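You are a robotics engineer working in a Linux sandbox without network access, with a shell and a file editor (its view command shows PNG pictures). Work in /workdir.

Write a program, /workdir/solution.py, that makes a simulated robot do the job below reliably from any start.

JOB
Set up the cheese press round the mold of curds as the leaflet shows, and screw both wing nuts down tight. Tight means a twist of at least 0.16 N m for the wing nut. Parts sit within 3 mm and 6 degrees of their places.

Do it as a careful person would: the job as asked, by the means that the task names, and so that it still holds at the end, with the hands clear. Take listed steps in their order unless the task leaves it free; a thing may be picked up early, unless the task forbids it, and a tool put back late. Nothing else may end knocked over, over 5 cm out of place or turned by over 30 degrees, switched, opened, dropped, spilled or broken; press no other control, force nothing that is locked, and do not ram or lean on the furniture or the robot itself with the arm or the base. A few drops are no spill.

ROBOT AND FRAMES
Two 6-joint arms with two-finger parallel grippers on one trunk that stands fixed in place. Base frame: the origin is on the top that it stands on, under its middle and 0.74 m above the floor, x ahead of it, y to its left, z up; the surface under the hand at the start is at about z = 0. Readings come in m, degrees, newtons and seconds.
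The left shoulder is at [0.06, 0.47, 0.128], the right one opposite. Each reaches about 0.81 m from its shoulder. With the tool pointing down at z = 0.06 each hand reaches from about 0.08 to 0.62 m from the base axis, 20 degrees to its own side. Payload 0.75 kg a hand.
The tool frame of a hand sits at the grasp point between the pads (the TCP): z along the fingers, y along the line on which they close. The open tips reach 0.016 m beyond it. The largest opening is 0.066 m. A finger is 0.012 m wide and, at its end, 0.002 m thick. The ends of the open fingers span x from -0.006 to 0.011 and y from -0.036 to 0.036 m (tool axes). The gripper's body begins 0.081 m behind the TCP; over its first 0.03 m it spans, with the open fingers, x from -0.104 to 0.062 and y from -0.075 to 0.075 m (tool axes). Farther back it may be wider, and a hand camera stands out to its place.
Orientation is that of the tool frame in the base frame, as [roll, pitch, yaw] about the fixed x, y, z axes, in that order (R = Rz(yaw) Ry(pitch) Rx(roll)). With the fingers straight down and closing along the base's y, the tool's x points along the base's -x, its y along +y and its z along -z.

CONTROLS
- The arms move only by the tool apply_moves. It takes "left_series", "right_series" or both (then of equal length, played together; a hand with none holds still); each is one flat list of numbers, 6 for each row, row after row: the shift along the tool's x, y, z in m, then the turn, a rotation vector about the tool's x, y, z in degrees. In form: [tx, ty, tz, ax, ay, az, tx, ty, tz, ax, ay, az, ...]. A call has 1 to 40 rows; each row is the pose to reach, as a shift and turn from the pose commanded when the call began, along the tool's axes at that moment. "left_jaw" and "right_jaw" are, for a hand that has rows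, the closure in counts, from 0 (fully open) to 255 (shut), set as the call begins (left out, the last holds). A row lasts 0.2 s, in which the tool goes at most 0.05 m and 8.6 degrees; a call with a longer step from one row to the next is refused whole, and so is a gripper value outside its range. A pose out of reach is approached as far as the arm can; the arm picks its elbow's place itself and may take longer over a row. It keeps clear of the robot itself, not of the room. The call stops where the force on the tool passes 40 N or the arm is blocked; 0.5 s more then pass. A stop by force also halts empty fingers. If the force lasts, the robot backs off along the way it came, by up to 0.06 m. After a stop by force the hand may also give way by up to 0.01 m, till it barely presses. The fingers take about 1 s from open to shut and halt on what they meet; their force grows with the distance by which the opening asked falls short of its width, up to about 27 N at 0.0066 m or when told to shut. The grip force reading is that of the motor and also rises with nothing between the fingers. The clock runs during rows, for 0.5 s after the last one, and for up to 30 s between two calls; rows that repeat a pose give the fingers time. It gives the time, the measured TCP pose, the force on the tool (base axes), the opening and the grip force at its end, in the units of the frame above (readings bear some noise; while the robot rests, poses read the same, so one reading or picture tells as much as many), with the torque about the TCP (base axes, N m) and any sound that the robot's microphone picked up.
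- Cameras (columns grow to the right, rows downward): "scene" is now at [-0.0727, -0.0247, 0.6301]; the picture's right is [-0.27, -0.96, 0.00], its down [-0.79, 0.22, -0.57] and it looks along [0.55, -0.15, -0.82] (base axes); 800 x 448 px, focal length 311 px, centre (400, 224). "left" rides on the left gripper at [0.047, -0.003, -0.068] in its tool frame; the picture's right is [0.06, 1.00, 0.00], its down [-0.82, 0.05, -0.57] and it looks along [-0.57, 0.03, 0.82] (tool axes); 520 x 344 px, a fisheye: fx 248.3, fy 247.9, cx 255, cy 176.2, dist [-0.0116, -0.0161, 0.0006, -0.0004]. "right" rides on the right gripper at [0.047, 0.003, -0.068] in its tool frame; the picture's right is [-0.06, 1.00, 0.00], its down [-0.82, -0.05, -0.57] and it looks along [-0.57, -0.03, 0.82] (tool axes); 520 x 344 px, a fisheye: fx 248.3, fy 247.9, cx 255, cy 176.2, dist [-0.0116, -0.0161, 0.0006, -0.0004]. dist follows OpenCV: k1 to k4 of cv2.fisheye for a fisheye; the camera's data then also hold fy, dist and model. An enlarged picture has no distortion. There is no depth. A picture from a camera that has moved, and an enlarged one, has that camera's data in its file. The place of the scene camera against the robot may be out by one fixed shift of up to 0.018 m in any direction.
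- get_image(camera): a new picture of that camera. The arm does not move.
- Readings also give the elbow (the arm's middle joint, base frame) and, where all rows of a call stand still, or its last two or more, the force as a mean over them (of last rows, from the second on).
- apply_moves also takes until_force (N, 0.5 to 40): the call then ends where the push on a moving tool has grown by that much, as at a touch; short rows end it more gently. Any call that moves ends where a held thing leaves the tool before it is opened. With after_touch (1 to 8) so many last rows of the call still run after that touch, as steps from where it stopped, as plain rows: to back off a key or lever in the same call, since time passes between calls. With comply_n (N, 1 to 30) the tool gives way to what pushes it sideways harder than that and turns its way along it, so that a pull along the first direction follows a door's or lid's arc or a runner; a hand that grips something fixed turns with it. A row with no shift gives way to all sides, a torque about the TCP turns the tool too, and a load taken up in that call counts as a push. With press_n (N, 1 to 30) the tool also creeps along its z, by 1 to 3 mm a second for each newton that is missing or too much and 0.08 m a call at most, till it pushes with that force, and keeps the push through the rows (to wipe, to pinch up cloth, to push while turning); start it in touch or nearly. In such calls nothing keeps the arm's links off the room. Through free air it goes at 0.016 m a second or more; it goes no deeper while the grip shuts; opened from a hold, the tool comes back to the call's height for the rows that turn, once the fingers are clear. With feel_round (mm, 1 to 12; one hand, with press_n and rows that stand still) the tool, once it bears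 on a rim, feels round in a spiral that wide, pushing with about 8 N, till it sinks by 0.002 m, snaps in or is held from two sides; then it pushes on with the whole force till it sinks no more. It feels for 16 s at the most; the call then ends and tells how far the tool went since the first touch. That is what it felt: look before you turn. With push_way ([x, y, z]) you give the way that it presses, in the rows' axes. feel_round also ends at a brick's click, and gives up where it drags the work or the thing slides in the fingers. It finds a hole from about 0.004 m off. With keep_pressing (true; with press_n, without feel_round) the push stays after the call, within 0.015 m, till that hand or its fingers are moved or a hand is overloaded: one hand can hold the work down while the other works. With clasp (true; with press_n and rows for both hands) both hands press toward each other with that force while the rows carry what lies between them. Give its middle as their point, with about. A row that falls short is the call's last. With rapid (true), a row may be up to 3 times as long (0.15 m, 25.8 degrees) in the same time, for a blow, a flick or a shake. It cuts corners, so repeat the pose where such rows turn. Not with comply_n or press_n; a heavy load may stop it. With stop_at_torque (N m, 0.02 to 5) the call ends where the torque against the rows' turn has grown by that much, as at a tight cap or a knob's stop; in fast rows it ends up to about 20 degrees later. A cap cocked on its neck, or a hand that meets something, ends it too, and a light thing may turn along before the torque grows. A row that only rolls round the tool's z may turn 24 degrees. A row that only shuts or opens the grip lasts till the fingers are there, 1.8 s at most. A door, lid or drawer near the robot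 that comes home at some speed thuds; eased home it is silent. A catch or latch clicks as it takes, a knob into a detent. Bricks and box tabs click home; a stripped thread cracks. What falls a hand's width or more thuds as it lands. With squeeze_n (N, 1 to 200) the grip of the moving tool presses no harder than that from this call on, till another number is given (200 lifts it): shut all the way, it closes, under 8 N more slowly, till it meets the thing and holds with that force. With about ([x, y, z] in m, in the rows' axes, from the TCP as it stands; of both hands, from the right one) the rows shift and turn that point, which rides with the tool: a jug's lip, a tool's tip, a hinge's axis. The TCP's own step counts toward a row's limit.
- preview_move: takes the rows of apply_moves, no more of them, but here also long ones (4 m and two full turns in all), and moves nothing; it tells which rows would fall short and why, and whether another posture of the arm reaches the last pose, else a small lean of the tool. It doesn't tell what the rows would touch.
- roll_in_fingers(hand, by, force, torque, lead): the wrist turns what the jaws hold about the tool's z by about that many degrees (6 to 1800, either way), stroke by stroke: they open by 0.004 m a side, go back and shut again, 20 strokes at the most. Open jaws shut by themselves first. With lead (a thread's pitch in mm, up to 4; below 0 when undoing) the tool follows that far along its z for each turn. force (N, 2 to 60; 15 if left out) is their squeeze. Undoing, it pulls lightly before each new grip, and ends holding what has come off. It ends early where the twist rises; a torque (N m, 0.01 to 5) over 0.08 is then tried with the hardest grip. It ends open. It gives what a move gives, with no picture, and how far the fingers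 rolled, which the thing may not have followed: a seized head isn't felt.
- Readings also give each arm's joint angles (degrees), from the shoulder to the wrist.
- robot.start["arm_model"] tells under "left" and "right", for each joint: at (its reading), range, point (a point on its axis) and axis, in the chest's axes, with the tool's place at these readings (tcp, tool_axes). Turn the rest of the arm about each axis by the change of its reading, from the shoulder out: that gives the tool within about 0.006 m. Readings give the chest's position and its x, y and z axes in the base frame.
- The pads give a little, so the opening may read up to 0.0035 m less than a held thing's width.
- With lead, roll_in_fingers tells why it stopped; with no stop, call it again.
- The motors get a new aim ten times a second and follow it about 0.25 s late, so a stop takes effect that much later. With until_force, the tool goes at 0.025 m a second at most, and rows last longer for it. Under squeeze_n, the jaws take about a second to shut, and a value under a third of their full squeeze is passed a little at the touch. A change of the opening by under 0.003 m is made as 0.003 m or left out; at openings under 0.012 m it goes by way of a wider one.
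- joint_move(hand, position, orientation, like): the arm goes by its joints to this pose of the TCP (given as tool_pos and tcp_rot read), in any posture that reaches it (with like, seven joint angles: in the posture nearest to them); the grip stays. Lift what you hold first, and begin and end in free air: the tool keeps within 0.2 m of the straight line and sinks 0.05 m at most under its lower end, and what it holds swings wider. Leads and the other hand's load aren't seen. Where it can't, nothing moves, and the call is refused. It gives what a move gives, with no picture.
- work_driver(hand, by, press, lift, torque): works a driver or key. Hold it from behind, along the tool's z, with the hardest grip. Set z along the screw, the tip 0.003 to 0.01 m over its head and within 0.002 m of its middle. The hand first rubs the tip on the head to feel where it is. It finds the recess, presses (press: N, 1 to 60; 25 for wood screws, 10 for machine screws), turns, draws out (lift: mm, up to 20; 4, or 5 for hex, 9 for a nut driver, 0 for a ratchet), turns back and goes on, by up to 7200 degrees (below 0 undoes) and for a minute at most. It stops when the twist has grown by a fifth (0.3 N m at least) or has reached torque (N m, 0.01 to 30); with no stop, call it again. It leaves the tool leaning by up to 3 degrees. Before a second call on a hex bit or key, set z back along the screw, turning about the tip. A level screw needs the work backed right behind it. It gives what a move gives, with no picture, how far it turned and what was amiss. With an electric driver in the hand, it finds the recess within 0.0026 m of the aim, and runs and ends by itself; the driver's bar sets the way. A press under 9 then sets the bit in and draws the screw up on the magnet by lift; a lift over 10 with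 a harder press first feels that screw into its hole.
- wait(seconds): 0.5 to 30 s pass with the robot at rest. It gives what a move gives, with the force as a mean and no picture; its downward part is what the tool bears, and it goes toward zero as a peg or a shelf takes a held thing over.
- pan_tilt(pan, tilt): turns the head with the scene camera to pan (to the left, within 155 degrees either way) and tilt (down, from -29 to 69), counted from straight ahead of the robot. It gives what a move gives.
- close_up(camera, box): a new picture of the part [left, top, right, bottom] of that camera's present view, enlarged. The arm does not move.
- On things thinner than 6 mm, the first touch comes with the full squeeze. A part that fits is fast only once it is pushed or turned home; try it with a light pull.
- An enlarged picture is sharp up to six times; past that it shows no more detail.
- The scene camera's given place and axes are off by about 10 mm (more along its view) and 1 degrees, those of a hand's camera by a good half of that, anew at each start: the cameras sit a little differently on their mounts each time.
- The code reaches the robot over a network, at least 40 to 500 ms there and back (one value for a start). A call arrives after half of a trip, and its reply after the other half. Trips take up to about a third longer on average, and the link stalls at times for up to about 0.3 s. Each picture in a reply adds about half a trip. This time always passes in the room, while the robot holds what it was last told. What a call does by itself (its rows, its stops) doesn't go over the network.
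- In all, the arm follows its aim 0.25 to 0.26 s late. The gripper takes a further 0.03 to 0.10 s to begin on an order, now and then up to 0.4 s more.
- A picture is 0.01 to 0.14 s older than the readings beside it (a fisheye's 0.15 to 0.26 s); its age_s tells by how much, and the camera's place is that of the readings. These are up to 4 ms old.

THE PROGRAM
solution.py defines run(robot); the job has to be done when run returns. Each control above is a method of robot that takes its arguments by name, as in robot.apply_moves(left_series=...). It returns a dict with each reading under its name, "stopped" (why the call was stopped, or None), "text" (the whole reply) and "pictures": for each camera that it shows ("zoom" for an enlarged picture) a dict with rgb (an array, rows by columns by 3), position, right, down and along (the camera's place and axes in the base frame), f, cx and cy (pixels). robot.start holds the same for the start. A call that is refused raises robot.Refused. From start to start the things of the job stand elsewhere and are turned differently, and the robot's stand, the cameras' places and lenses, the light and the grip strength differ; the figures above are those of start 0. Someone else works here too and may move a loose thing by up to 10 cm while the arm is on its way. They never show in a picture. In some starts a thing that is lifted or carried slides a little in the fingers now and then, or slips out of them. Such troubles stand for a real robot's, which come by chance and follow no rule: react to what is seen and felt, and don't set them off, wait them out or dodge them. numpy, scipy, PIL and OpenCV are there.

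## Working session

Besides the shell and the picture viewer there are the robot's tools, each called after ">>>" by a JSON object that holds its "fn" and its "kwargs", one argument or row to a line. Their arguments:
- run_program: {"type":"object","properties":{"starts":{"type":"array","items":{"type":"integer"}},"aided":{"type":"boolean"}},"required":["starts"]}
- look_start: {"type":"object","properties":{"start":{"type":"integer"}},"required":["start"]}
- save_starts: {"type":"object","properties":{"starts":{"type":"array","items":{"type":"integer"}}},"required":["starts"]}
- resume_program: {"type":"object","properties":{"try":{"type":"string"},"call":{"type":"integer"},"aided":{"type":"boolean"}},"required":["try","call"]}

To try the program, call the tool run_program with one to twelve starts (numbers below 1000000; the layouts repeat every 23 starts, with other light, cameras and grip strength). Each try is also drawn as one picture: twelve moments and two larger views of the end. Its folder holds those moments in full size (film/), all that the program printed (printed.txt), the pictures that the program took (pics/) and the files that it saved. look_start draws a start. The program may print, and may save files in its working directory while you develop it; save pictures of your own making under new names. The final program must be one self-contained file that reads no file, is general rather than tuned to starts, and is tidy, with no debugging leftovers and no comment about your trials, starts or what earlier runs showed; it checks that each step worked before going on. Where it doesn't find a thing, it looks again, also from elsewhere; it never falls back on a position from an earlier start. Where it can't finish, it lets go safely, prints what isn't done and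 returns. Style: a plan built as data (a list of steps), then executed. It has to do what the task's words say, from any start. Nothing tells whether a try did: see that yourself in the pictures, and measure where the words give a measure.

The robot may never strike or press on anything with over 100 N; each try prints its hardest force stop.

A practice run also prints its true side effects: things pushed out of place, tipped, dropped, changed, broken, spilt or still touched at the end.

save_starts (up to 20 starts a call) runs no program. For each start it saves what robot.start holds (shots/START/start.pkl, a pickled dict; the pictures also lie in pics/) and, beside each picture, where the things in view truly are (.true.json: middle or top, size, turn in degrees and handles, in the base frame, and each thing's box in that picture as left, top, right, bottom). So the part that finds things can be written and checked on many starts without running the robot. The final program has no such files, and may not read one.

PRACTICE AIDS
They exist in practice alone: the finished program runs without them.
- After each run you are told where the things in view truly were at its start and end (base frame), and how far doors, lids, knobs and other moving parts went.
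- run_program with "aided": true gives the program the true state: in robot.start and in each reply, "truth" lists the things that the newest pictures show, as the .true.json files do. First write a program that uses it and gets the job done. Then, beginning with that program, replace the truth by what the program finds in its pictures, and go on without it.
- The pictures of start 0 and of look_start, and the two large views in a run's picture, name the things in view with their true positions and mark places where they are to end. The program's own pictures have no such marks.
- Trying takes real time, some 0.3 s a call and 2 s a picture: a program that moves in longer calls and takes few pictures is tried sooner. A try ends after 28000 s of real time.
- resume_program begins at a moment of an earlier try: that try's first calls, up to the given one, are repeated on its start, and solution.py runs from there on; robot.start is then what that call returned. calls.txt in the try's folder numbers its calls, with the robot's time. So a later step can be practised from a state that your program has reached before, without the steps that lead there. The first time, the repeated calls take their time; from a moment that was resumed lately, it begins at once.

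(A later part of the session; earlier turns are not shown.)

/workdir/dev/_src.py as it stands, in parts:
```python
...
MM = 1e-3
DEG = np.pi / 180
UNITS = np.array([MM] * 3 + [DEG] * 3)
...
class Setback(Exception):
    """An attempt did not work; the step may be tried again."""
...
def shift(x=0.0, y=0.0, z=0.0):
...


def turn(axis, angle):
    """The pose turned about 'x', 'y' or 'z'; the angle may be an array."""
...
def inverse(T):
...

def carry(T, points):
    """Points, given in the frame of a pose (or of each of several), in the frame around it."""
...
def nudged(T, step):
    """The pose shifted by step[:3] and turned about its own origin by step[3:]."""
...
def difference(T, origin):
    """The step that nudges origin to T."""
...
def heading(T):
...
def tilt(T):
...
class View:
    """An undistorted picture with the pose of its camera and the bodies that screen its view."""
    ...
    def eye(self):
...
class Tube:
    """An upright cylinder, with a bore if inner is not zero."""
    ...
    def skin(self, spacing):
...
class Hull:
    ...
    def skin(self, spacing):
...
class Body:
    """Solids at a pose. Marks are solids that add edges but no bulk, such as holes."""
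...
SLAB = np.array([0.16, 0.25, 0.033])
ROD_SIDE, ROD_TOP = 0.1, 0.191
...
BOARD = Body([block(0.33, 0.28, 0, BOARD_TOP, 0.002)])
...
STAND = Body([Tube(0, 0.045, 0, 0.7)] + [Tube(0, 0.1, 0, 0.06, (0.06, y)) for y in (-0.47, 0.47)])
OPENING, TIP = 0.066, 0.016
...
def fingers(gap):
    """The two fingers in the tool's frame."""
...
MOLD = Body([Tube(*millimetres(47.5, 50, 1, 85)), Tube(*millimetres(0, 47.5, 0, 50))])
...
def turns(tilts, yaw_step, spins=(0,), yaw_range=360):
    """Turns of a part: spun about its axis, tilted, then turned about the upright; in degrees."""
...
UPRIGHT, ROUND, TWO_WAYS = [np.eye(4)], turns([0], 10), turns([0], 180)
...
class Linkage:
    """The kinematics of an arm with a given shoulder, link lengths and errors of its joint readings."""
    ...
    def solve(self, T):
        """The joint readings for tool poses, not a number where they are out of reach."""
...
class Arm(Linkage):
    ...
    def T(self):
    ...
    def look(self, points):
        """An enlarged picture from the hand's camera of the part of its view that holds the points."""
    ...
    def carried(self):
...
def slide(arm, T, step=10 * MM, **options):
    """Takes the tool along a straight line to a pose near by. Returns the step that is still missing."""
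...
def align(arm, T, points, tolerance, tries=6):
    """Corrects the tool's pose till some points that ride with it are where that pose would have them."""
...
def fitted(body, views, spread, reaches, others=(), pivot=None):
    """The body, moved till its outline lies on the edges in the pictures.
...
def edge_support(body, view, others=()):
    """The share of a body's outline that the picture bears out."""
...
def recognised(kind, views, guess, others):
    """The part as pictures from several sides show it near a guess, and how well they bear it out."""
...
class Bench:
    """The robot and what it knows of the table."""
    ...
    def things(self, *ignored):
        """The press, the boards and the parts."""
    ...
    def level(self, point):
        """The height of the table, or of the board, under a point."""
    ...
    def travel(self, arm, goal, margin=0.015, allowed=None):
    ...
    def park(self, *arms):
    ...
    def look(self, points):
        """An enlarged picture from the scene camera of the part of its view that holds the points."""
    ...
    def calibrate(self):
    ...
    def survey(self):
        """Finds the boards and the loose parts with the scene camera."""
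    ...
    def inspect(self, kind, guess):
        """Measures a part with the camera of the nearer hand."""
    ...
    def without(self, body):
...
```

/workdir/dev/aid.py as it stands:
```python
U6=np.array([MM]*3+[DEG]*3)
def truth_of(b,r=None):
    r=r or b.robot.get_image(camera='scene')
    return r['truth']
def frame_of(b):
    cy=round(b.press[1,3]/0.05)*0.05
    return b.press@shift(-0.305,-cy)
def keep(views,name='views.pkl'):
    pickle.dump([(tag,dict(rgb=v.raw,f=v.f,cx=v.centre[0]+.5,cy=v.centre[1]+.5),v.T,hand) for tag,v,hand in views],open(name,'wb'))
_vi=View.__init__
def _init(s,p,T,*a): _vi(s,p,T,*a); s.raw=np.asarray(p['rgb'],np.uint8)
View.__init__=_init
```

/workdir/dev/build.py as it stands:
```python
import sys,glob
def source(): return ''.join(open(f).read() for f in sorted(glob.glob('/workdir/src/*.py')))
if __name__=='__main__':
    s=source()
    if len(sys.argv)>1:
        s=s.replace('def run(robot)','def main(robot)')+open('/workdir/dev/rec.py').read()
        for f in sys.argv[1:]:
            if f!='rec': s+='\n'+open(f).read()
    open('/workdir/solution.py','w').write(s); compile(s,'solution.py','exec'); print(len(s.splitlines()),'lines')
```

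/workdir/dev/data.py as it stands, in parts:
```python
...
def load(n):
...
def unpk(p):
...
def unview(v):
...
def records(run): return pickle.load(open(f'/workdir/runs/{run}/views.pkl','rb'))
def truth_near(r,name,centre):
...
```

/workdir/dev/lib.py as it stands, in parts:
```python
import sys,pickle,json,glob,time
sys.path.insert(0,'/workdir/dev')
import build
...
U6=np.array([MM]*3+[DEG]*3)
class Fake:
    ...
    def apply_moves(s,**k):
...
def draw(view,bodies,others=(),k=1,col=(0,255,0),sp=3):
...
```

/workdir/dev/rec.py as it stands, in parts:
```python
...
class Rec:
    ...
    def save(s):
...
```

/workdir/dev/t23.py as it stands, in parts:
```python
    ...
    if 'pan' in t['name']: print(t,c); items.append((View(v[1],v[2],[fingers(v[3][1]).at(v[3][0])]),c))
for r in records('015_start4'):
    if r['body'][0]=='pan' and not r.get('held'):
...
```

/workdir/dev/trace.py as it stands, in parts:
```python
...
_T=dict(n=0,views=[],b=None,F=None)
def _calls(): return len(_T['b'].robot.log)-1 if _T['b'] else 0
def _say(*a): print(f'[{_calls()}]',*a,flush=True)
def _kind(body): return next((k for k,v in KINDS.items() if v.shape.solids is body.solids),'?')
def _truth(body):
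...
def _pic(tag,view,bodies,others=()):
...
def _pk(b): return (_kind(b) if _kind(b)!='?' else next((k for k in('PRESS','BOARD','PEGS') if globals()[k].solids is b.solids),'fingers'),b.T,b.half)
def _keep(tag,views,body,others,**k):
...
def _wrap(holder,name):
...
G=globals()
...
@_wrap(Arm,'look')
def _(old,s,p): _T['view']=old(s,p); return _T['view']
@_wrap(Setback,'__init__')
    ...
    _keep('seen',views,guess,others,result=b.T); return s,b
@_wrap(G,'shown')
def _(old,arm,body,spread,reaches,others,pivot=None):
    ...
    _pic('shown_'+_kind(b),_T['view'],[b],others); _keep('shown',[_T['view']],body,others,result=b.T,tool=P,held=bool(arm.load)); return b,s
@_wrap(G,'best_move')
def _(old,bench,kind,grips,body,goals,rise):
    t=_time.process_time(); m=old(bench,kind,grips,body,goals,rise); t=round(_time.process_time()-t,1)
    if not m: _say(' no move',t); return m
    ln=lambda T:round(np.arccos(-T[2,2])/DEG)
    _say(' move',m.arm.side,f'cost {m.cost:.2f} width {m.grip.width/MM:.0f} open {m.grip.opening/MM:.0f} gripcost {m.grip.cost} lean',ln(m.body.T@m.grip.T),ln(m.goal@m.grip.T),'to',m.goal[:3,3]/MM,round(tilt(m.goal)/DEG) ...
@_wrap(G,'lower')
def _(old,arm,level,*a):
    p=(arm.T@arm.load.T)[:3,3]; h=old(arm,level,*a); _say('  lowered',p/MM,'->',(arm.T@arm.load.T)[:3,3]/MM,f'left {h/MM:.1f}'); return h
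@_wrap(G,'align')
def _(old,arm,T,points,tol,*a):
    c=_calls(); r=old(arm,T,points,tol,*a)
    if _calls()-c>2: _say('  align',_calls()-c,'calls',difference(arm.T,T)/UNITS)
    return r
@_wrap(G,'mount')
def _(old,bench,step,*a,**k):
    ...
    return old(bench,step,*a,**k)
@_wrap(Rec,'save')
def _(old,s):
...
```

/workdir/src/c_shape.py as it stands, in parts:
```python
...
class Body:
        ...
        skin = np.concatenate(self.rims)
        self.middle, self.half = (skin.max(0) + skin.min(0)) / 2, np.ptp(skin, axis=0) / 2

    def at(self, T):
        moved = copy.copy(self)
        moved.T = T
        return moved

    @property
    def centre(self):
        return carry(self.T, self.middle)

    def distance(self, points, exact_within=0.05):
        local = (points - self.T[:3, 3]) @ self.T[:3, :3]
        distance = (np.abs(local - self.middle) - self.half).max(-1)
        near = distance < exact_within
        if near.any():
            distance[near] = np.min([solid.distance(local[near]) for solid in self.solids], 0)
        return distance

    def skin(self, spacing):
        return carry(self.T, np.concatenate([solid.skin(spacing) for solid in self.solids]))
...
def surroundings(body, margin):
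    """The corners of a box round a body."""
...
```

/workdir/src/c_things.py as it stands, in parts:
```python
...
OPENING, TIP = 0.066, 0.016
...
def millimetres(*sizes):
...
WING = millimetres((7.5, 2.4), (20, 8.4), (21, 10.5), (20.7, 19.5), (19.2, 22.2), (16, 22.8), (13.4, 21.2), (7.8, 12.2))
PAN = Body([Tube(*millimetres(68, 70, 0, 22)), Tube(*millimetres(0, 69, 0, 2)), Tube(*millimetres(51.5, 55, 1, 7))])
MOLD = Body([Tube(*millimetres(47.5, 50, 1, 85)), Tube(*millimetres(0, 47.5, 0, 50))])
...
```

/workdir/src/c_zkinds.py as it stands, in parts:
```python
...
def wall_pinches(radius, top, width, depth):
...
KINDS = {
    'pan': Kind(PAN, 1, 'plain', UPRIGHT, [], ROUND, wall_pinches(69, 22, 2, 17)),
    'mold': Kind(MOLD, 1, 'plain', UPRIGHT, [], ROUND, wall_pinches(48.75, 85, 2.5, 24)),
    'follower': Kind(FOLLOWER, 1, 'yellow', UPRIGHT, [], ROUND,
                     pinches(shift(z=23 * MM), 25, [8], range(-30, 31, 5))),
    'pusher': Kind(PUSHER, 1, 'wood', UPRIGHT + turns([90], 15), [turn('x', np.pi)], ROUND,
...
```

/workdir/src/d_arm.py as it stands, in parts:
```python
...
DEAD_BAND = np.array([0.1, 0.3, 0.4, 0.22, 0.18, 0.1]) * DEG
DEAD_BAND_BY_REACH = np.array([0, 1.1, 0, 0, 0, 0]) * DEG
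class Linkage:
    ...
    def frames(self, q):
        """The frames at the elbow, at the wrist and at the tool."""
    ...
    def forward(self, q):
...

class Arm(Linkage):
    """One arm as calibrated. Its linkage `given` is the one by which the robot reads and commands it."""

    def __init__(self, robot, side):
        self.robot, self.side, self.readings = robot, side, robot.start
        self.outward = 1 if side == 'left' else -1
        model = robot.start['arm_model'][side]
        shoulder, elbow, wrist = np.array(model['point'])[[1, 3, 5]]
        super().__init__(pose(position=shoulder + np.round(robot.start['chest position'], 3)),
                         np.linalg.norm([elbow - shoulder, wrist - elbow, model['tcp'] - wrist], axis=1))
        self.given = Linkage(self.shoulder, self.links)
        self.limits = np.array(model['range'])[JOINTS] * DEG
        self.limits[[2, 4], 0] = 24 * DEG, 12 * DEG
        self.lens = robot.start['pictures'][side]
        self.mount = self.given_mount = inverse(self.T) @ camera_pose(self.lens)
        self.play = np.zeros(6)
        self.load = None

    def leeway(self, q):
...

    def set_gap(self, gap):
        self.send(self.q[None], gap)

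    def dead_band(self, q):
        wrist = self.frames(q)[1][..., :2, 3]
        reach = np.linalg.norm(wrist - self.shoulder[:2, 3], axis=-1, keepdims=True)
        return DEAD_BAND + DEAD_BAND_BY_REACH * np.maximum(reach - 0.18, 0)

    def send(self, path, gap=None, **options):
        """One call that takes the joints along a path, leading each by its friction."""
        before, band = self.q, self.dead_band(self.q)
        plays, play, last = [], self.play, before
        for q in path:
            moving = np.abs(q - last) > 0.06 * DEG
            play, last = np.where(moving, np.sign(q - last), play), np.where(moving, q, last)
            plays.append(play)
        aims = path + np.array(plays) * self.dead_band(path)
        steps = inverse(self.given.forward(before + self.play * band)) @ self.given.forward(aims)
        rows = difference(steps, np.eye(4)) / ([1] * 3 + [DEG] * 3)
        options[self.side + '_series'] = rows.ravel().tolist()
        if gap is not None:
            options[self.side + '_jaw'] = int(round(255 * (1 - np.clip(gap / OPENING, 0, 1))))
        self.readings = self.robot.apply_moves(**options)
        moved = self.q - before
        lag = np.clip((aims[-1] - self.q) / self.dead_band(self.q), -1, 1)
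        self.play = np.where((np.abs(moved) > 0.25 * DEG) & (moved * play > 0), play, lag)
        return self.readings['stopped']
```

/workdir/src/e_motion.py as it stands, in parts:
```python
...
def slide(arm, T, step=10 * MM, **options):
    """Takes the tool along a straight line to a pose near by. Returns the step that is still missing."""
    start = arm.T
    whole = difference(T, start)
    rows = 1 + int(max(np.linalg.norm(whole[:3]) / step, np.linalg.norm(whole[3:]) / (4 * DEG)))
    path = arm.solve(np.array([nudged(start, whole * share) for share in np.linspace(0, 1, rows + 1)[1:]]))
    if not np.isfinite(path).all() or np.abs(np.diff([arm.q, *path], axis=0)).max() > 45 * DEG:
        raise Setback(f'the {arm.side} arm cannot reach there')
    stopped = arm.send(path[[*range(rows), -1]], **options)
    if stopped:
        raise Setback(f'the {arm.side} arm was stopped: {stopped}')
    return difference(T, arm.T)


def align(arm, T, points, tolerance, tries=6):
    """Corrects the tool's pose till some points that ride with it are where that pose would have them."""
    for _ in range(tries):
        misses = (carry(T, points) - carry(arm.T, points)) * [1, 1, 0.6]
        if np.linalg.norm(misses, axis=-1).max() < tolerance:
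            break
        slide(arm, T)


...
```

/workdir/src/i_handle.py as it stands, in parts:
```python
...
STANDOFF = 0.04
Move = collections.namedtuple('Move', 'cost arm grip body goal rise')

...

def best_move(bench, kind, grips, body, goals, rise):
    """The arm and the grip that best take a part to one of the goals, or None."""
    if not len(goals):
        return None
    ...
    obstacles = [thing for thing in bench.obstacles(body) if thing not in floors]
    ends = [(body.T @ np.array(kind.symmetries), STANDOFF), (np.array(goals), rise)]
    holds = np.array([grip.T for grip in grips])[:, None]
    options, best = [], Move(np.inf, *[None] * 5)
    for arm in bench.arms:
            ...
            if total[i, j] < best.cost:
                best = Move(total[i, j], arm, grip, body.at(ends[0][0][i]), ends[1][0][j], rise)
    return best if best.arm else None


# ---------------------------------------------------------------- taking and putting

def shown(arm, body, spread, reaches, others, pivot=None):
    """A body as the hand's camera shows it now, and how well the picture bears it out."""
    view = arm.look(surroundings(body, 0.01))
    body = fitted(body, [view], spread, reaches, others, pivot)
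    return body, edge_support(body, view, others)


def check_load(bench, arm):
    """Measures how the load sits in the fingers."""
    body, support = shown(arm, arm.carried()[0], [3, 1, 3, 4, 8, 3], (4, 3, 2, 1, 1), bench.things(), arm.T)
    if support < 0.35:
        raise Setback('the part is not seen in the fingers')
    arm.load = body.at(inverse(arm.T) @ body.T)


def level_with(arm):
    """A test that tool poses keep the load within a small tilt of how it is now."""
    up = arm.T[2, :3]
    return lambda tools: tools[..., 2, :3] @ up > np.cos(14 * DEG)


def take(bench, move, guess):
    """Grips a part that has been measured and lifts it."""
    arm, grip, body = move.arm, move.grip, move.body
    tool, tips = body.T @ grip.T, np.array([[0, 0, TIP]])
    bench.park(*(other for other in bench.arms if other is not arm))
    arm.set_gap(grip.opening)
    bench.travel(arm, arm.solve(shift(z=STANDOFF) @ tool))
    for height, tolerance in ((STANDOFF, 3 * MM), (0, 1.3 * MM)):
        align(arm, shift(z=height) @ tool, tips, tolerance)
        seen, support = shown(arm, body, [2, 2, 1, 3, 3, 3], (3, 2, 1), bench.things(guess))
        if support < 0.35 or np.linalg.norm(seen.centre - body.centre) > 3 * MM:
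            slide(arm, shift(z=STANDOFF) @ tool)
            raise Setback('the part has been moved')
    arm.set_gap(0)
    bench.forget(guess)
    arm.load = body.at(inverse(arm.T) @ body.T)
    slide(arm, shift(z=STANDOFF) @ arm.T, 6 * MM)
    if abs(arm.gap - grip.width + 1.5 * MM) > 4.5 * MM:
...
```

```bash
cd /workdir; python3 - <<'E'
import re
def sub(f,a,b):
    s=open(f).read(); assert a in s,(f,a); open(f,'w').write(s.replace(a,b,1))
f='src/d_arm.py'
s=open(f).read()
s=s[:s.index("    def set_gap(self, gap):")]+'''    def dead_band(self, q):
        wrist = self.frames(q)[1][..., :2, 3]
        reach = np.linalg.norm(wrist - self.shoulder[:2, 3], axis=-1, keepdims=True)
        return DEAD_BAND + DEAD_BAND_BY_REACH * np.maximum(reach - 0.18, 0)

    def command(self, rows, **options):
        self.readings = self.robot.apply_moves(**{self.side + '_series': np.ravel(rows).tolist()}, **options)

    def set_gap(self, gap):
        before = self.q
        self.command(np.zeros((2, 6)), **{self.side + '_jaw': int(round(255 * (1 - np.clip(gap / OPENING, 0, 1))))})
        self.friction.lead -= self.q - before
        self.friction.doubt[:, 0, 0] += (0.3 * DEG) ** 2

    def send(self, path, free=True, **options):
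        """One call that takes the joints along a path, leading each by its friction.

        Nothing is learnt from it unless the hand is free. Returns why it was stopped, if it was.
        """
        before, friction = self.q, self.friction
        bands, aims, last = self.dead_band(path) * friction.scale, [], before
        lead = np.clip(friction.lead, -bands[0], bands[0])
        for q, band in zip(path, bands):
            moving = np.abs(q - last) > 0.06 * DEG
            lead, last = np.where(moving, np.sign(q - last) * band, lead), np.where(moving, q, last)
            aims.append(q + lead)
        steps = inverse(self.given.forward(before + friction.lead)) @ self.given.forward(np.array(aims))
        self.command(difference(steps, np.eye(4)) / ([1] * 3 + [DEG] * 3), **options)
        friction.lead = aims[-1] - self.q
        if self.readings['stopped']:
            friction.forget()
        elif free:
            friction.learn(self.dead_band(self.q), self.q - before)
        return self.readings['stopped']
'''
s=s.replace("        self.play = np.zeros(6)\n        self.load = None\n","        self.friction = Friction()\n        self.load = None\n")
s=s.replace("class Arm(Linkage):",'''class Friction:
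    """A Kalman filter for each joint: how far its command leads its reading, and how wide its dead band is."""

    def __init__(self):
        self.scale = np.ones(6)
        self.forget()

    def forget(self):
        self.lead = np.zeros(6)
        self.doubt = np.tile(np.diag([DEG, 0.35]) ** 2, (6, 1, 1))

    def learn(self, band, moved):
        size, moving = np.linalg.norm(moved), np.abs(moved) > 0.15 * DEG
        self.doubt += np.diag([0.04 * DEG + 0.03 * size, 0.01 + 0.1 * size]) ** 2
        slopes = np.stack([np.ones(6), band * np.sign(np.where(moving, moved, self.lead))], -1)
        slopes *= (moving | (np.abs(self.lead) > band * self.scale))[:, None]
        shared = np.einsum('nij,nj->ni', self.doubt, slopes)
        gain = shared / ((shared * slopes).sum(1, keepdims=True) + (0.2 * DEG) ** 2)
        miss = self.lead - slopes[:, 1] * self.scale
        self.lead -= gain[:, 0] * miss
        self.scale = np.clip(self.scale + gain[:, 1] * miss, 0.3, 2.5)
        self.doubt -= gain[:, :, None] * shared[:, None]


class Arm(Linkage):''')
open(f,'w').write(s)

f='src/e_motion.py'
sub(f,'''    """Takes the tool along a straight line to a pose near by. Returns the step that is still missing."""''','''    """Takes the tool along a straight line to a pose near by."""''')
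sub(f,'''        raise Setback(f'the {arm.side} arm was stopped: {stopped}')
    return difference(T, arm.T)
''','''        raise Setback(f'the {arm.side} arm was stopped: {stopped}')
''')
sub(f,'''[1, 1, 0.6]''','''[1, 1, 0.5]''')

f='src/c_zkinds.py'
sub(f,'''PAN = Body([Tube(*millimetres(68, 70, 0, 22)), Tube(*millimetres(0, 69, 0, 2)), Tube(*millimetres(51.5, 55, 1, 7))])''','') if False else None
f='src/c_things.py'
sub(f,'''PAN = Body([Tube(*millimetres(68, 70, 0, 22)), Tube(*millimetres(0, 69, 0, 2)), Tube(*millimetres(51.5, 55, 1, 7))])''',
'''PAN = Body([Tube(*millimetres(*ring)) for ring in ((66.8, 69.8, 0, 21.7), (0, 68, 0, 4), (52.3, 54.5, 3, 10.7))])''')
sub('src/c_zkinds.py','wall_pinches(69, 22, 2, 17)','wall_pinches(68.3, 22, 3, 15)')
E
cat > /tmp/t.py <<'E'
import sys; sys.path.insert(0,'/workdir/dev')
from data import *
ims=[]
for r in records('015_start4'):
    if r['body'][0]!='pan': continue
    b=unpk(r['body']); O=[unpk(o) for o in r['others']]; V=[unview(v) for v in r['views']]
    if r['tag']=='seen': s,b=recognised(KINDS['pan'],V,b,O)
    else:
        b=fitted(b,V,[3,1,3,4,8,3],(4,3,2,1,1),O,r['tool']) if r['held'] else fitted(b,V,[2,2,1,3,3,3],(3,2,1),O); s=edge_support(b,V[0],O)
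    t=truth_near(r,'pan',b.centre)
    print(r['tag'],r['call'],round(s,2),(b.centre-carry(r['F'],t['centre']))/MM,round(tilt(b.T)/DEG,1),t['tilt'])
    if r['call'] in(80,95): ims+= [draw(v,[b],[*O,*v.screens],sp=6) for v in V]
for i,im in enumerate(ims): Image.fromarray(im).save(f'/tmp/p{i}.png')
E
python3 /tmp/t.py; python3 dev/mont.py /tmp/m.png 2 640 /tmp/p0.png /tmp/p1.png
```

```text
seen 70 0.82 [0.44 0.04 0.16] 0.2 0
shown 74 0.78 [0.73 0.27 0.22] 0.1 0
shown 77 0.79 [ 0.3  -0.02  0.23] 0.3 0
shown 80 0.48 [ 3.79  2.7  -1.55] 3.3 2
shown 84 0.46 [ 1.24  3.35 -1.96] 1.7 3
seen 95 0.74 [ 0.38  0.34 -0.76] 0.2 0
```

View /tmp/m.png

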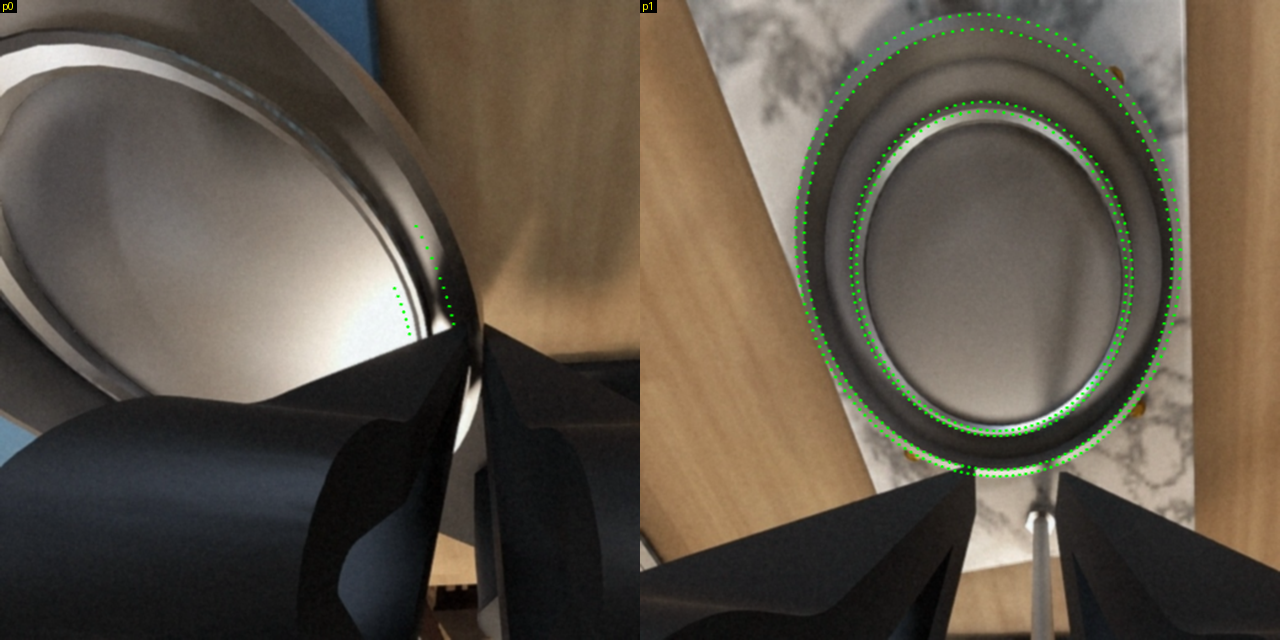

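```bash
cd /workdir; cat > /tmp/t.py <<'E'
import sys; sys.path.insert(0,'/workdir/dev')
from data import *
ims=[]
for r in records('015_start4'):
    if r['body'][0]!='pan' or not r.get('held'): continue
    b0=unpk(r['body']); O=[unpk(o) for o in r['others']]; V=[unview(v) for v in r['views']]
    t=truth_near(r,'pan',b0.centre); print(t, (b0.centre-carry(r['F'],t['centre']))/MM)
    for sp,re in (([3,1,3,4,8,3],(4,3,2,1,1)),([2,.5,2,3,4,1],(3,2,1,1)),([1,.5,1,3,4,1],(4,3,2,1,1))):
        b=fitted(b0,V,sp,re,O,r['tool']); s=edge_support(b,V[0],O)
        print(r['tag'],r['call'],round(s,2),(b.centre-carry(r['F'],t['centre']))/MM,round(tilt(b.T)/DEG,1),t['tilt'],difference(inverse(r['tool'])@b.T@inverse(b0.T)@r['tool'],np.eye(4))/U6)
    ims+= [draw(v,[b],[*O,v.screens[0]],sp=6) for v in V]
for i,im in enumerate(ims): Image.fromarray(im).save(f'/tmp/p{i}.png')
E
python3 /tmp/t.py; python3 dev/mont.py /tmp/m.png 2 640 /tmp/p0.png /tmp/p1.png
```

```text
{'name': 'drip pan', 'centre': [0.18, 0.318, 0.057], 'size': [0.14, 0.14, 0.022], 'yaw': 3.0, 'tilt': 2, 'foot_top_z': [0.044, 0.071]} [2.87 2.97 1.24]
shown 80 0.48 [ 3.79  2.7  -1.55] 3.3 2 [ 0.3  -1.16  1.49 -1.04 -2.22  0.24]
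shown 80 0.49 [ 3.03  3.27 -0.23] 3.6 2 [ 0.11 -0.36 -0.   -1.2  -2.41  0.01]
shown 80 0.51 [ 2.99  3.31 -0.61] 3.8 2 [ 0.06 -0.4  -0.08 -1.58 -2.49  0.05]
{'name': 'drip pan', 'centre': [0.303, -0.006, 0.07], 'size': [0.14, 0.14, 0.022], 'yaw': -1.0, 'tilt': 3, 'foot_top_z': [0.054, 0.086]} [2.21 3.69 0.87]
shown 84 0.46 [ 1.24  3.35 -1.96] 1.7 3 [ 0.21  0.77  2.64 -0.2  -1.37  0.39]
shown 84 0.4 [1.84 3.46 0.63] 0.3 3 [0.18 0.4  0.86 0.5  0.22 0.06]
shown 84 0.42 [ 1.56  3.42 -1.4 ] 2.5 3 [ 0.23  0.21  0.27 -1.7  -1.28  0.28]
```

View /tmp/m.png

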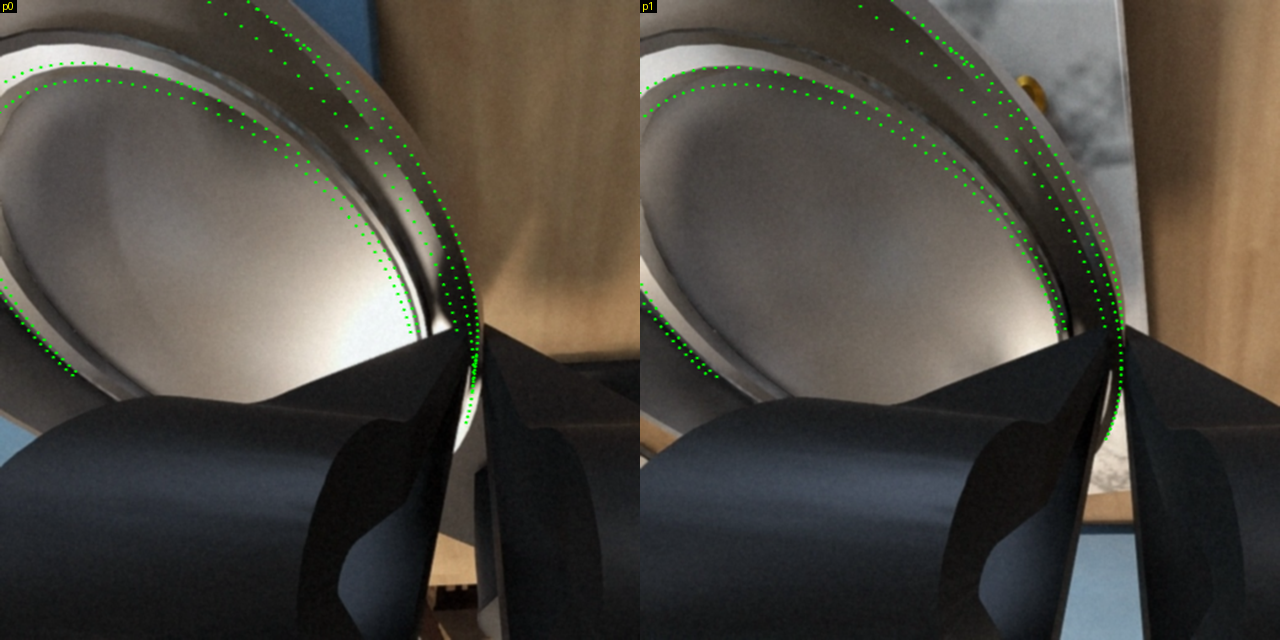

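```bash
cd /workdir; python3 - <<'E'
s=open('src/i_handle.py').read()
s=s[:s.index("# ---------------------------------------------------------------- taking and putting")]
s=s.replace("Move = collections.namedtuple('Move', 'cost arm grip body goal rise')",
'''Place = collections.namedtuple('Place', 'poses rise mouth give', defaults=(0.025, 0.0, 0.0))
Move = collections.namedtuple('Move', 'cost arm grip body goal place')''')
s=s.replace('''def best_move(bench, kind, grips, body, goals, rise):
    """The arm and the grip that best take a part to one of the goals, or None."""
    if not len(goals):''','''def best_move(bench, kind, grips, body, place):
    """The arm and the grip that best take a part to one of the poses of a place, or None."""
    if not len(place.poses):''')
s=s.replace("(np.array(goals), rise)]","(np.array(place.poses), place.rise)]").replace("ends[1][0][j], rise)","ends[1][0][j], place)")
s+='''# ---------------------------------------------------------------- taking and putting

def check_load(bench, arm):
    """Measures how the load sits in the fingers."""
    tool, others, spread = arm.T, bench.things(), np.array([3, 0.7, 3, 3, 8, 3])
    body = arm.carried()[0]
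    view = arm.look(surroundings(body, 0.015))
    support, body = best_fit(body, view, spread, others, tool)
    if support < 0.35:
        raise Setback('the part is not seen in the fingers')
    arm.load = body.at(inverse(tool) @ body.T)


def check_unmoved(bench, arm, body, guess):
    """Makes sure that a part still lies where it was measured."""
    view, others = arm.look(surroundings(body, 0.01)), bench.things(guess)
    seen = fitted(body, [view], [2, 2, 1, 3, 3, 3], (3, 2, 1), others)
    if edge_support(seen, view, others) < 0.35 or np.linalg.norm(seen.centre - body.centre) > 3 * MM:
        raise Setback('the part has been moved')


def level_with(arm):
    """A test that tool poses keep the load within a small tilt of how it is now."""
    up = arm.T[2, :3]
    return lambda tools: tools[..., 2, :3] @ up > np.cos(14 * DEG)


def take(bench, move, guess):
    """Grips a part that has been measured and lifts it."""
    arm, grip, body = move.arm, move.grip, move.body
    tool, tips = body.T @ grip.T, np.array([[0, 0, TIP]])
    bench.park(*(other for other in bench.arms if other is not arm))
    arm.set_gap(grip.opening)
    bench.travel(arm, arm.solve(shift(z=STANDOFF) @ tool))
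    for height, tolerance in ((STANDOFF, 2 * MM), (0, 1.2 * MM)):
        align(arm, shift(z=height) @ tool, tips, tolerance)
        check_unmoved(bench, arm, body, guess)
    arm.set_gap(0)
    bench.forget(guess)
    arm.load = body.at(inverse(arm.T) @ body.T)
    slide(arm, shift(z=STANDOFF) @ arm.T, 6 * MM)
    if abs(arm.gap - grip.width + 1.5 * MM) > 4.5 * MM:
        raise Setback('the fingers missed the part')
    check_load(bench, arm)


def lower(arm, start, level):
    """Lowers the load from a tool pose till it rests on something or is at a level. Returns how far above that it is."""
    def height():
        return arm.carried()[0].T[2, 3] - level

    target = shift(z=arm.T[2, 3] - start[2, 3]) @ start
    while height() > 0.5 * MM and arm.T[2, 3] - target[2, 3] < 4.5 * MM:
        target = shift(z=-3 * MM) @ target
        if arm.send(arm.solve(np.array([target] * 2)), free=False):
            break
    return height()


def let_go(arm, opening, rise):
    """Opens the fingers and lifts the hand clear. Returns the part where it was left."""
    arm.send(arm.q[None], free=False)
    body = arm.carried()[0]
    arm.set_gap(opening)
    arm.load = None
    slide(arm, shift(z=max(rise, STANDOFF)) @ arm.T)
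    return body


def insert(bench, move):
    """Carries the load over its goal and lowers it there."""
    arm, place = move.arm, move.place

    def tool(height):
        return shift(z=height) @ move.goal @ inverse(arm.load.T)

    brimful = arm.load.solids is MOLD.solids
    bench.travel(arm, arm.solve(tool(place.rise)), 0.012, level_with(arm) if brimful else None)
    for attempt in range(6):
        align(arm, tool(place.rise), arm.load.leads, 2.5 * MM)
        check_load(bench, arm)
        start = shift(*bench.chance.normal(0, 0.25 * MM * attempt, 2)) @ tool(place.mouth + 4 * MM)
        align(arm, start, arm.load.leads, 0.8 * MM)
        if lower(arm, start, move.goal[2, 3] - place.give) < 2 * place.give + 2.5 * MM:
            return
    raise Setback('the part does not go into its place')
'''
open('src/i_handle.py','w').write(s)

s=open('src/f_fit.py').read()
s+='''

def best_fit(body, view, spread, others, pivot):
    """The fit that a picture bears out best, tried from several sides of a guess, as (support, body)."""
    def fit(step):
        start = body.at(pivot @ nudged(np.eye(4), 1.4 * step * UNITS) @ inverse(pivot) @ body.T)
        found = fitted(start, [view], spread, (3, 2, 1, 1), others, pivot)
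        return edge_support(found, view, others) - 0.03 * step.any(), found

    steps = [np.zeros(6), *np.diag(spread), *-np.diag(spread)]
    return max((fit(step) for step in steps), key=lambda pair: pair[0])
'''
open('src/f_fit.py','w').write(s)

s=open('src/c_shape.py').read()
s=s.replace('''    def distance(self, points, exact_within=0.05):''','''    @property
    def leads(self):
        """The points that have to hit their marks when the body is put in its place."""
        return carry(self.T, [mark.at for mark in self.marks] or [np.zeros(3)])

    def distance(self, points, exact_within=0.05):''')
open('src/c_shape.py','w').write(s)
E
cat > /tmp/t.py <<'E'
import sys; sys.path.insert(0,'/workdir/dev')
from data import *
for r in records('015_start4'):
    if not r.get('held'): continue
    b0=unpk(r['body']); O=[unpk(o) for o in r['others']]; V=[unview(v) for v in r['views']]
    t=truth_near(r,r['body'][0],b0.centre); t0=time.time()
    s,b=best_fit(b0,V[0],np.array([3,.7,3,3,8,3]),O,r['tool'])
    print(r['body'][0],r['call'],round(s,2),(b.centre-carry(r['F'],t['centre']))/MM,round(tilt(b.T)/DEG,1),t['tilt'],difference(inverse(r['tool'])@b.T@inverse(b0.T)@r['tool'],np.eye(4))/U6,round(time.time()-t0,1))
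E
python3 /tmp/t.py
```

```text
pan 80 0.69 [ 0.93 -0.01  0.43] 1.3 2 [ 2.52  1.49  0.19 -0.51  0.51  0.47] 0.9
pan 84 0.73 [ 0.46 -0.22  0.78] 2.7 3 [-0.88  0.52 -2.26 -2.09  1.57  3.95] 1.1
mold 108 0.81 [ 0.74 -0.33 -0.64] 2.2 2 [-0.25 -0.32  0.37  0.65  0.75  0.11] 0.9
mold 113 0.72 [ 0.28 -0.39 -0.42] 0.5 1 [ 0.52 -0.13  1.88 -0.12 -0.49 -0.15] 1.1
mold 125 0.73 [-0.04 -0.01 -0.29] 0.8 1 [-0.07 -0.03  0.1   0.13  0.56  0.04] 1.1
mold 137 0.74 [ 0.43  0.27 -0.44] 0.8 1 [ 0.01  0.01 -0.05  0.05  0.45  0.  ] 1.1
mold 144 0.75 [-0.14 -0.49  0.35] 0.3 0 [ 0.01  0.03 -0.07  0.01 -0.13  0.01] 1.2
mold 156 0.74 [ 0.38 -0.2  -0.71] 0.3 0 [ 0.05  0.01 -0.01 -0.12 -0.06 -0.02] 1.1
```

```bash
cd /workdir; head -5 runs/015_start4/calls.txt | cut -c1-200; cat > src/k_plan.py <<'E'


# ---------------------------------------------------------------- mounting a part

STAGE = np.array([0.14, 0.0])


def seat(bench, step):
    """The place where a step's part is to rest."""
    base = bench.mounted[step.base] if step.base else BOARD.at(bench.press)
    level = base.T[2, 3] + step.rest
    middle = base.T if step.rod is None else bench.press @ shift(y=step.rod * ROD_SIDE)
    mouth = base.T[2, 3] + step.mouth if step.rod is None else ROD_TOP
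    highest = max(base.skin(0.02)[:, 2].max(), mouth)
    goal = shift(*middle[:2, 3], level) @ turn('z', heading(bench.press) + np.pi / 2)
    return Place(goal @ np.array(TWO_WAYS if step.kind == 'bar' else ROUND), highest - level + 0.015, mouth - level, step.give)


def upright(kind, body):
    """The body in that of its like poses which has its top most nearly up."""
    return body.at(max((body.T @ T for T in kind.symmetries), key=lambda T: round(T[2, 2], 6)))


def seated(body, place):
    """Whether an upright body rests in a place."""
    misses = np.array([body.at(T).leads for T in place.poses]) - body.leads
    return (tilt(body.T) < 4.5 * DEG and np.abs(misses[0, :, 2].mean()) < place.give + 2.5 * MM
            and np.linalg.norm(misses[..., :2], axis=-1).max(-1).min() < 2.2 * MM)


def rests(bench, body, attitudes):
    """Poses in which a part may be laid down, at a free spot that both hands reach."""
    poses = []
    for y in (0, -0.04, 0.04, -0.08, 0.08):
        for T in attitudes:
            laid = body.at(shift(*STAGE + [0, y]) @ T @ shift(*-body.middle))
            laid = laid.at(shift(z=-laid.skin(2 * MM)[:, 2].min()) @ laid.T)
            if min(thing.distance(laid.skin(0.01)).min() for thing in (STAND, *bench.things(body))) > 0.012:
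                poses.append(laid.T)
        if len(poses) >= len(attitudes):
            break
    return poses


def standing_up(bench, kind, body):
    return best_move(bench, kind, kind.grips, body, Place(rests(bench, body, turns([0], 15))))


def laying_down(bench, kind, body):
    """The move that lays a part on its side so that it is best stood up from there."""
    options = []
    for goal in rests(bench, body, turns([90], 45))[:8]:
        first = best_move(bench, kind, kind.grips, body, Place([goal]))
        second = first and standing_up(bench.without(body), kind, body.at(goal))
        if second:
            options.append((first.cost + second.cost, first))
    return min(options, key=lambda option: option[0], default=(0, None))[1]


def next_move(bench, step, body, place):
    """The move that brings a part to its place, or else the one that lays it down better."""
    kind = KINDS[step.kind]
    from_above = [grip for grip in kind.grips if -grip.T[2, 2] > np.cos((1 if step.kind == 'nut' else 31) * DEG)]
    move = (best_move(bench, kind, from_above, body, place) or standing_up(bench, kind, body)
            or laying_down(bench, kind, body))
    if not move:
        raise Setback('no grip is free')
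    return move


def mount(bench, step):
    """Puts one part in its place."""
    kind, place = KINDS[step.kind], seat(bench, step)
    for _ in range(6):
        guess = bench.loose[step.kind][0]
        body = upright(kind, bench.inspect(kind, guess))
        bench.forget(guess)
        if seated(body, place):
            level = body.T[2, 3] if place.give else place.poses[0, 2, 3]
            bench.mounted[step.name] = body.at(shift(*body.T[:2, 3], level) @ turn('z', heading(body.T)))
            return
        bench.loose[step.kind].insert(0, body)
        move = next_move(bench, step, body, place)
        take(bench, move, body)
        insert(bench, move)
        if step.kind == 'nut' and move.place is place:
            return move
        bench.loose[step.kind].insert(0, let_go(move.arm, move.grip.opening, move.place.rise))


Mount = collections.namedtuple('Mount', 'name kind base rest mouth rod give', defaults=(None, None, 0.0))
PLAN = [
    Mount('drip pan', 'pan', None, SLAB[2], SLAB[2] + 12 * MM),
    Mount('mold', 'mold', 'drip pan', 4 * MM, 11 * MM),
    Mount('follower', 'follower', 'mold', 50 * MM, 85 * MM, give=12 * MM),
    Mount('pusher', 'pusher', 'follower', 10 * MM, 32 * MM),
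    Mount('cross bar', 'bar', 'pusher', 50 * MM, rod=0),
    Mount('right collar', 'collar', 'cross bar', 20 * MM, rod=-1),
    Mount('left collar', 'collar', 'cross bar', 20 * MM, rod=1),
    Mount('right wing nut', 'nut', 'right collar', 14 * MM, rod=-1, give=6 * MM),
    Mount('left wing nut', 'nut', 'left collar', 14 * MM, rod=1, give=6 * MM),
]
E
python3 - <<'E'
s=open('/workdir/dev/trace.py').read()
a=s.index("@_wrap(G,'shown')"); b=s.index("@_wrap(G,'best_move')")
s=s[:a]+'''@_wrap(G,'best_fit')
def _(old,body,view,spread,others,P):
    s,b=old(body,view,spread,others,P)
    _say('  held',_kind(b),f'{s:.2f}',(difference(inverse(P)@b.T@inverse(body.T)@P,np.eye(4))/UNITS).round(1),f'gap {_T["arm"].gap/MM:.1f}',_truth(b))
    _pic('held_'+_kind(b),view,[b],others); _keep('held',[view],body,others,result=b.T,tool=P,held=True); return s,b
@_wrap(G,'check_unmoved')
def _(old,bench,arm,body,guess):
    try: old(bench,arm,body,guess)
    except Setback: _pic('moved_'+_kind(body),_T['view'],[body],bench.things(guess)); _say('  ',_truth(body)); raise
    finally: _keep('unmoved',[_T['view']],body,bench.things(guess),tool=arm.T)
'''+s[b:]
s=s.replace("def _(old,s,p): _T['view']=old(s,p);","def _(old,s,p): _T['arm']=s; _T['view']=old(s,p);")
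s=s.replace("grips,body,goals,rise)","grips,body,place)")
s=s.replace('''def _(old,arm,level,*a):
    p=(arm.T@arm.load.T)[:3,3]; h=old(arm,level,*a); _say('  lowered',p/MM,'->',(arm.T@arm.load.T)[:3,3]/MM,f'left {h/MM:.1f}'); return h''',
'''def _(old,arm,start,level,*a):
    p=(arm.T@arm.load.T)[:3,3]; h=old(arm,start,level,*a); _say('  lowered',(p/MM).round(1),'->',((arm.T@arm.load.T)[:3,3]/MM).round(1),f'left {h/MM:.1f}',arm.readings[arm.side+'_ft_force'],_truth(arm.carried()[0])); return h''')
s=s.replace("if _calls()-c>2: _say('  align',_calls()-c,'calls',difference(arm.T,T)/UNITS)","if _calls()-c>3: _say('  align',_calls()-c,'calls',(difference(arm.T,T)/UNITS).round(1))")
a=s.index("@_wrap(G,'mount')"); b=s.index("@_wrap(Rec,'save')")
s=s[:a]+'''def checkpoint(bench,name):
    _say('STEP',name,'t',bench.arms[0].readings['clock'],bench.arms[1].readings['clock'])
    def arm(a):
        d={k:v for k,v in a.__dict__.items() if k not in('robot','readings','given','friction','load','lens')}
        d['lens']={**a.lens,'rgb':a.lens['rgb'].shape}
        return d,copy.deepcopy(a.friction.__dict__),(a.given.shoulder,a.given.links),a.load and _pk(a.load)
    o=bench.overview
    rest={k:v for k,v in bench.__dict__.items() if k not in('robot','arms','overview','boards','loose','mounted')}
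    _T.setdefault('states',{})[name]=pickle.dumps(dict(calls=_calls()+_T.get('before',0),rest=rest,over=(o.T,o.f,o.centre,o.size),boards=[_pk(b) for b in bench.boards],
        loose={k:[b.T for b in v] for k,v in bench.loose.items()},mounted={k:_pk(b) for k,b in bench.mounted.items()},arms=[arm(a) for a in bench.arms]))
def _unpk(p): return (KINDS[p[0]].shape if p[0] in KINDS else G[p[0]]).at(p[1])
def restored(robot):
    import base64
    S=pickle.loads(base64.b64decode(STATE)); b=Bench.__new__(Bench); _T['b']=b; b.robot=robot; b.__dict__.update(S['rest']); r=robot.wait(seconds=0.5); _T['before']=S['calls']
    o=b.overview=View.__new__(View); o.T,o.f,o.centre,o.size=S['over']; o.screens=()
    b.boards=[_unpk(p) for p in S['boards']]; b.loose={k:[KINDS[k].shape.at(T) for T in v] for k,v in S['loose'].items()}; b.mounted={k:_unpk(p) for k,p in S['mounted'].items()}; b.arms=[]
    for d,f,g,l in S['arms']:
        a=Arm.__new__(Arm); a.__dict__.update(d); a.robot,a.readings,a.given,a.friction,a.load=robot,r,Linkage(*g),Friction(),l and _unpk(l)
        a.friction.__dict__.update(f); a.lens['rgb']=np.zeros(a.lens['rgb']); b.arms.append(a)
    return b
@_wrap(G,'mount')
def _(old,bench,step,*a,**k):
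    checkpoint(bench,step.name); return old(bench,step,*a,**k)
'''+s[b:]
open('/workdir/dev/trace.py','w').write(s)
s=open('/workdir/dev/build.py').read()
s=s.replace("            if f!='rec':","""            if ':' in f:
                import pickle,base64
                run,name=f.split(':'); st=pickle.load(open(f'/workdir/runs/{run}/states.pkl','rb'))[name]; print('resume at call',pickle.loads(st)['calls'])
                s+=f'\\nSTATE={base64.b64encode(st)!r}\\nFROM={name!r}\\n'
            elif f!='rec':""")
open('/workdir/dev/build.py','w').write(s)
E
cat > dev/e6.py <<'E'
def main(robot):
    b=Bench(robot); b.calibrate(); b.survey()
    for step in PLAN[:8]: mount(b,step)
    checkpoint(b,'held')
E
python3 dev/build.py dev/aid.py dev/trace.py dev/e6.py
```

```text
1 5.9 s apply_moves
2 7.1 s apply_moves
3 9.1 s apply_moves
4 10.5 s pan_tilt
5 10.8 s get_image
1521 lines
```

>>> {"fn": "run_program", "kwargs": {
  "starts": [4],
  "aided": true
}}

```text
start 4: the program ran to its end; ended at 273 s after 149 calls; force stops 0; side effects: cp pan is still touched; picture: runs/017_start4/film.png
truly, at the start (base frame, m): drip pan middle [0.183, 0.321, 0.021], turned 6.0 degrees; cheese mold middle [0.473, 0.351, 0.053], turned 65.0 degrees; follower disc middle [0.358, -0.229, 0.026], turned 158.0 degrees; pusher block middle [0.396, -0.43, 0.035], turned 18.0 degrees; cross bar middle [0.455, -0.305, 0.02], turned -90.0 degrees; thrust collar middle [0.251, -0.257, 0.017], turned 81.0 degrees; thrust collar middle [0.17, -0.269, 0.007], turned 28.0 degrees; wing nut middle [0.223, -0.354, 0.019], turned -161.0 degrees; wing nut middle [0.249, -0.44, 0.019], turned -141.0 degrees; cheese press base middle [0.305, 0.0, 0.095], turned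 -90.0 degrees; blue peg board middle [0.355, -0.305, 0.009], turned -90.0 degrees; cheese press leaflet middle [0.645, 0.0, 0.133], turned -90.0 degrees; blue cutting board middle [0.32, 0.346, 0.005], turned -100.0 degrees
truly, at the end (base frame, m): drip pan middle [0.302, -0.002, 0.049], turned 5.0 degrees; cheese mold middle [0.473, 0.351, 0.053], turned 65.0 degrees; follower disc middle [0.358, -0.229, 0.026], turned 158.0 degrees; pusher block middle [0.396, -0.43, 0.035], turned 18.0 degrees; cross bar middle [0.455, -0.305, 0.02], turned -90.0 degrees; thrust collar middle [0.251, -0.257, 0.017], turned 81.0 degrees; thrust collar middle [0.17, -0.269, 0.007], turned 28.0 degrees; wing nut middle [0.223, -0.354, 0.019], turned -161.0 degrees; wing nut middle [0.249, -0.44, 0.019], turned -141.0 degrees; cheese press base middle [0.305, 0.0, 0.095], turned -90.0 degrees; blue peg board middle [0.355, -0.305, 0.009], turned -90.0 degrees; blue cutting board middle [0.32, 0.346, 0.005], turned -100.0 degrees; cheese press leaflet middle [0.645, 0.0, 0.133], turned -90.0 degrees
243, -438, 19], [218, -352, 19]]}
[66] STEP drip pan t 86.3 146.2
[70]  seen pan 0.82 [182.33 323.09  21.39] tilt 0.4 roll 0 err [1.25 0.39 0.39]
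[70]  move left cost 0.92 width 3 open 17 gripcost 0.0 lean 0 0 to [302.05   1.31  33.  ] 0 0.9 s
[80]   held pan 0.66 [ 0.1  0.5  0.2 -0.2 -2.5  5.3] gap 2.4 err [ 1.16  1.65 -0.81]
[84]   held pan 0.77 [ 0.4 -0.3  2.2  4.4 -2.3  0.2] gap 2.4 err [0.81 0.98 2.68]
[90]   align 6 calls [ 0.6 -0.6  0.2 -0.  -0.   0.1]
[95]   lowered [302.6   0.8  49.3] -> [302.1  -0.3  39.5] left 6.5 [-0.4, -1.7, 3.1] err [0.98 1.66 0.33]
[98]   held pan 0.81 [ 0.2  0.  -0.9 -0.7 -1.3  0.1] gap 2.4 err [1.11 1.61 2.19]
[104]   align 6 calls [-0.4  0.2  0.1 -0.1 -0.  -0. ]
[106]   lowered [301.8   1.5  49.2] -> [302.3  -0.6  49.5] left 16.5 [0.3, -0.5, -0.1] err [1.25 1.31 2.3 ]
[108]   held pan 0.83 [ 0.1 -0.1 -0.1 -0.1 -0.5 -0.1] gap 2.4 err [1.06 1.2  2.45]
[114]   align 6 calls [-0.2  1.5 -0.3  0.1 -0.1 -0.3]
[119]   lowered [301.1   1.9  48.7] -> [301.2  -1.   40.1] left 7.1 [-0.7, -0.4, 5.0] err [1.1  0.85 1.94]
[121]   held pan 0.73 [-0.4  0.3  1.   1.5  5.4  0.5] gap 2.0 err [ 1.   -0.12  5.98]
[127]   align 6 calls [ 1.1 -0.4 -1.6 -0.1 -0.1  0.3]
[132]   lowered [302.6   1.1  47.6] -> [301.9   0.1  37.6] left 4.6 [-1.1, 3.0, 3.9] err [ 0.85 -0.08  2.43]
[134]   held pan 0.78 [ 0.1 -0.1 -0.3 -0.2 -1.1 -0.1] gap 2.0 err [ 1.3  -0.17  6.2 ]
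[141]   lowered [302.    2.5  49.8] -> [303.    1.   40.7] left 7.7 [0.4, -0.3, 2.9] err [ 0.91 -0.1   4.51]
[143]   held pan 0.75 [-0.  -0.   0.3 -0.7 -1.7 -0.1] gap 2.0 err [1.2  0.31 4.67]
[149]   lowered [302.    1.7  48.3] -> [300.4  -0.5  42.4] left 9.4 [0.1, -0.8, 1.5] err [1.4  0.39 4.26]
[149] SETBACK the part does not go into its place
Traceback (most recent call last):
  File "solution.py", line 1403, in run
    main(rec)
    ~~~~^^^^^
  File "solution.py", line 1520, in main
    for step in PLAN[:8]: mount(b,step)
                          ~~~~~^^^^^^^^
  File "solution.py", line 1449, in <lambda>
    new=lambda *a,**k:f(old,*a,**k)
                      ~^^^^^^^^^^^^
  File "solution.py", line 1513, in _
    checkpoint(bench,step.name); return old(bench,step,*a,**k)
                                        ~~~^^^^^^^^^^^^^^^^^^^
  File "solution.py", line 1359, in mount
    insert(bench, move)
    ~~~~~~^^^^^^^^^^^^^
  File "solution.py", line 1274, in insert
    raise Setback('the part does not go into its place')
<run_path>.Setback: the part does not go into its place

cpu 29
```

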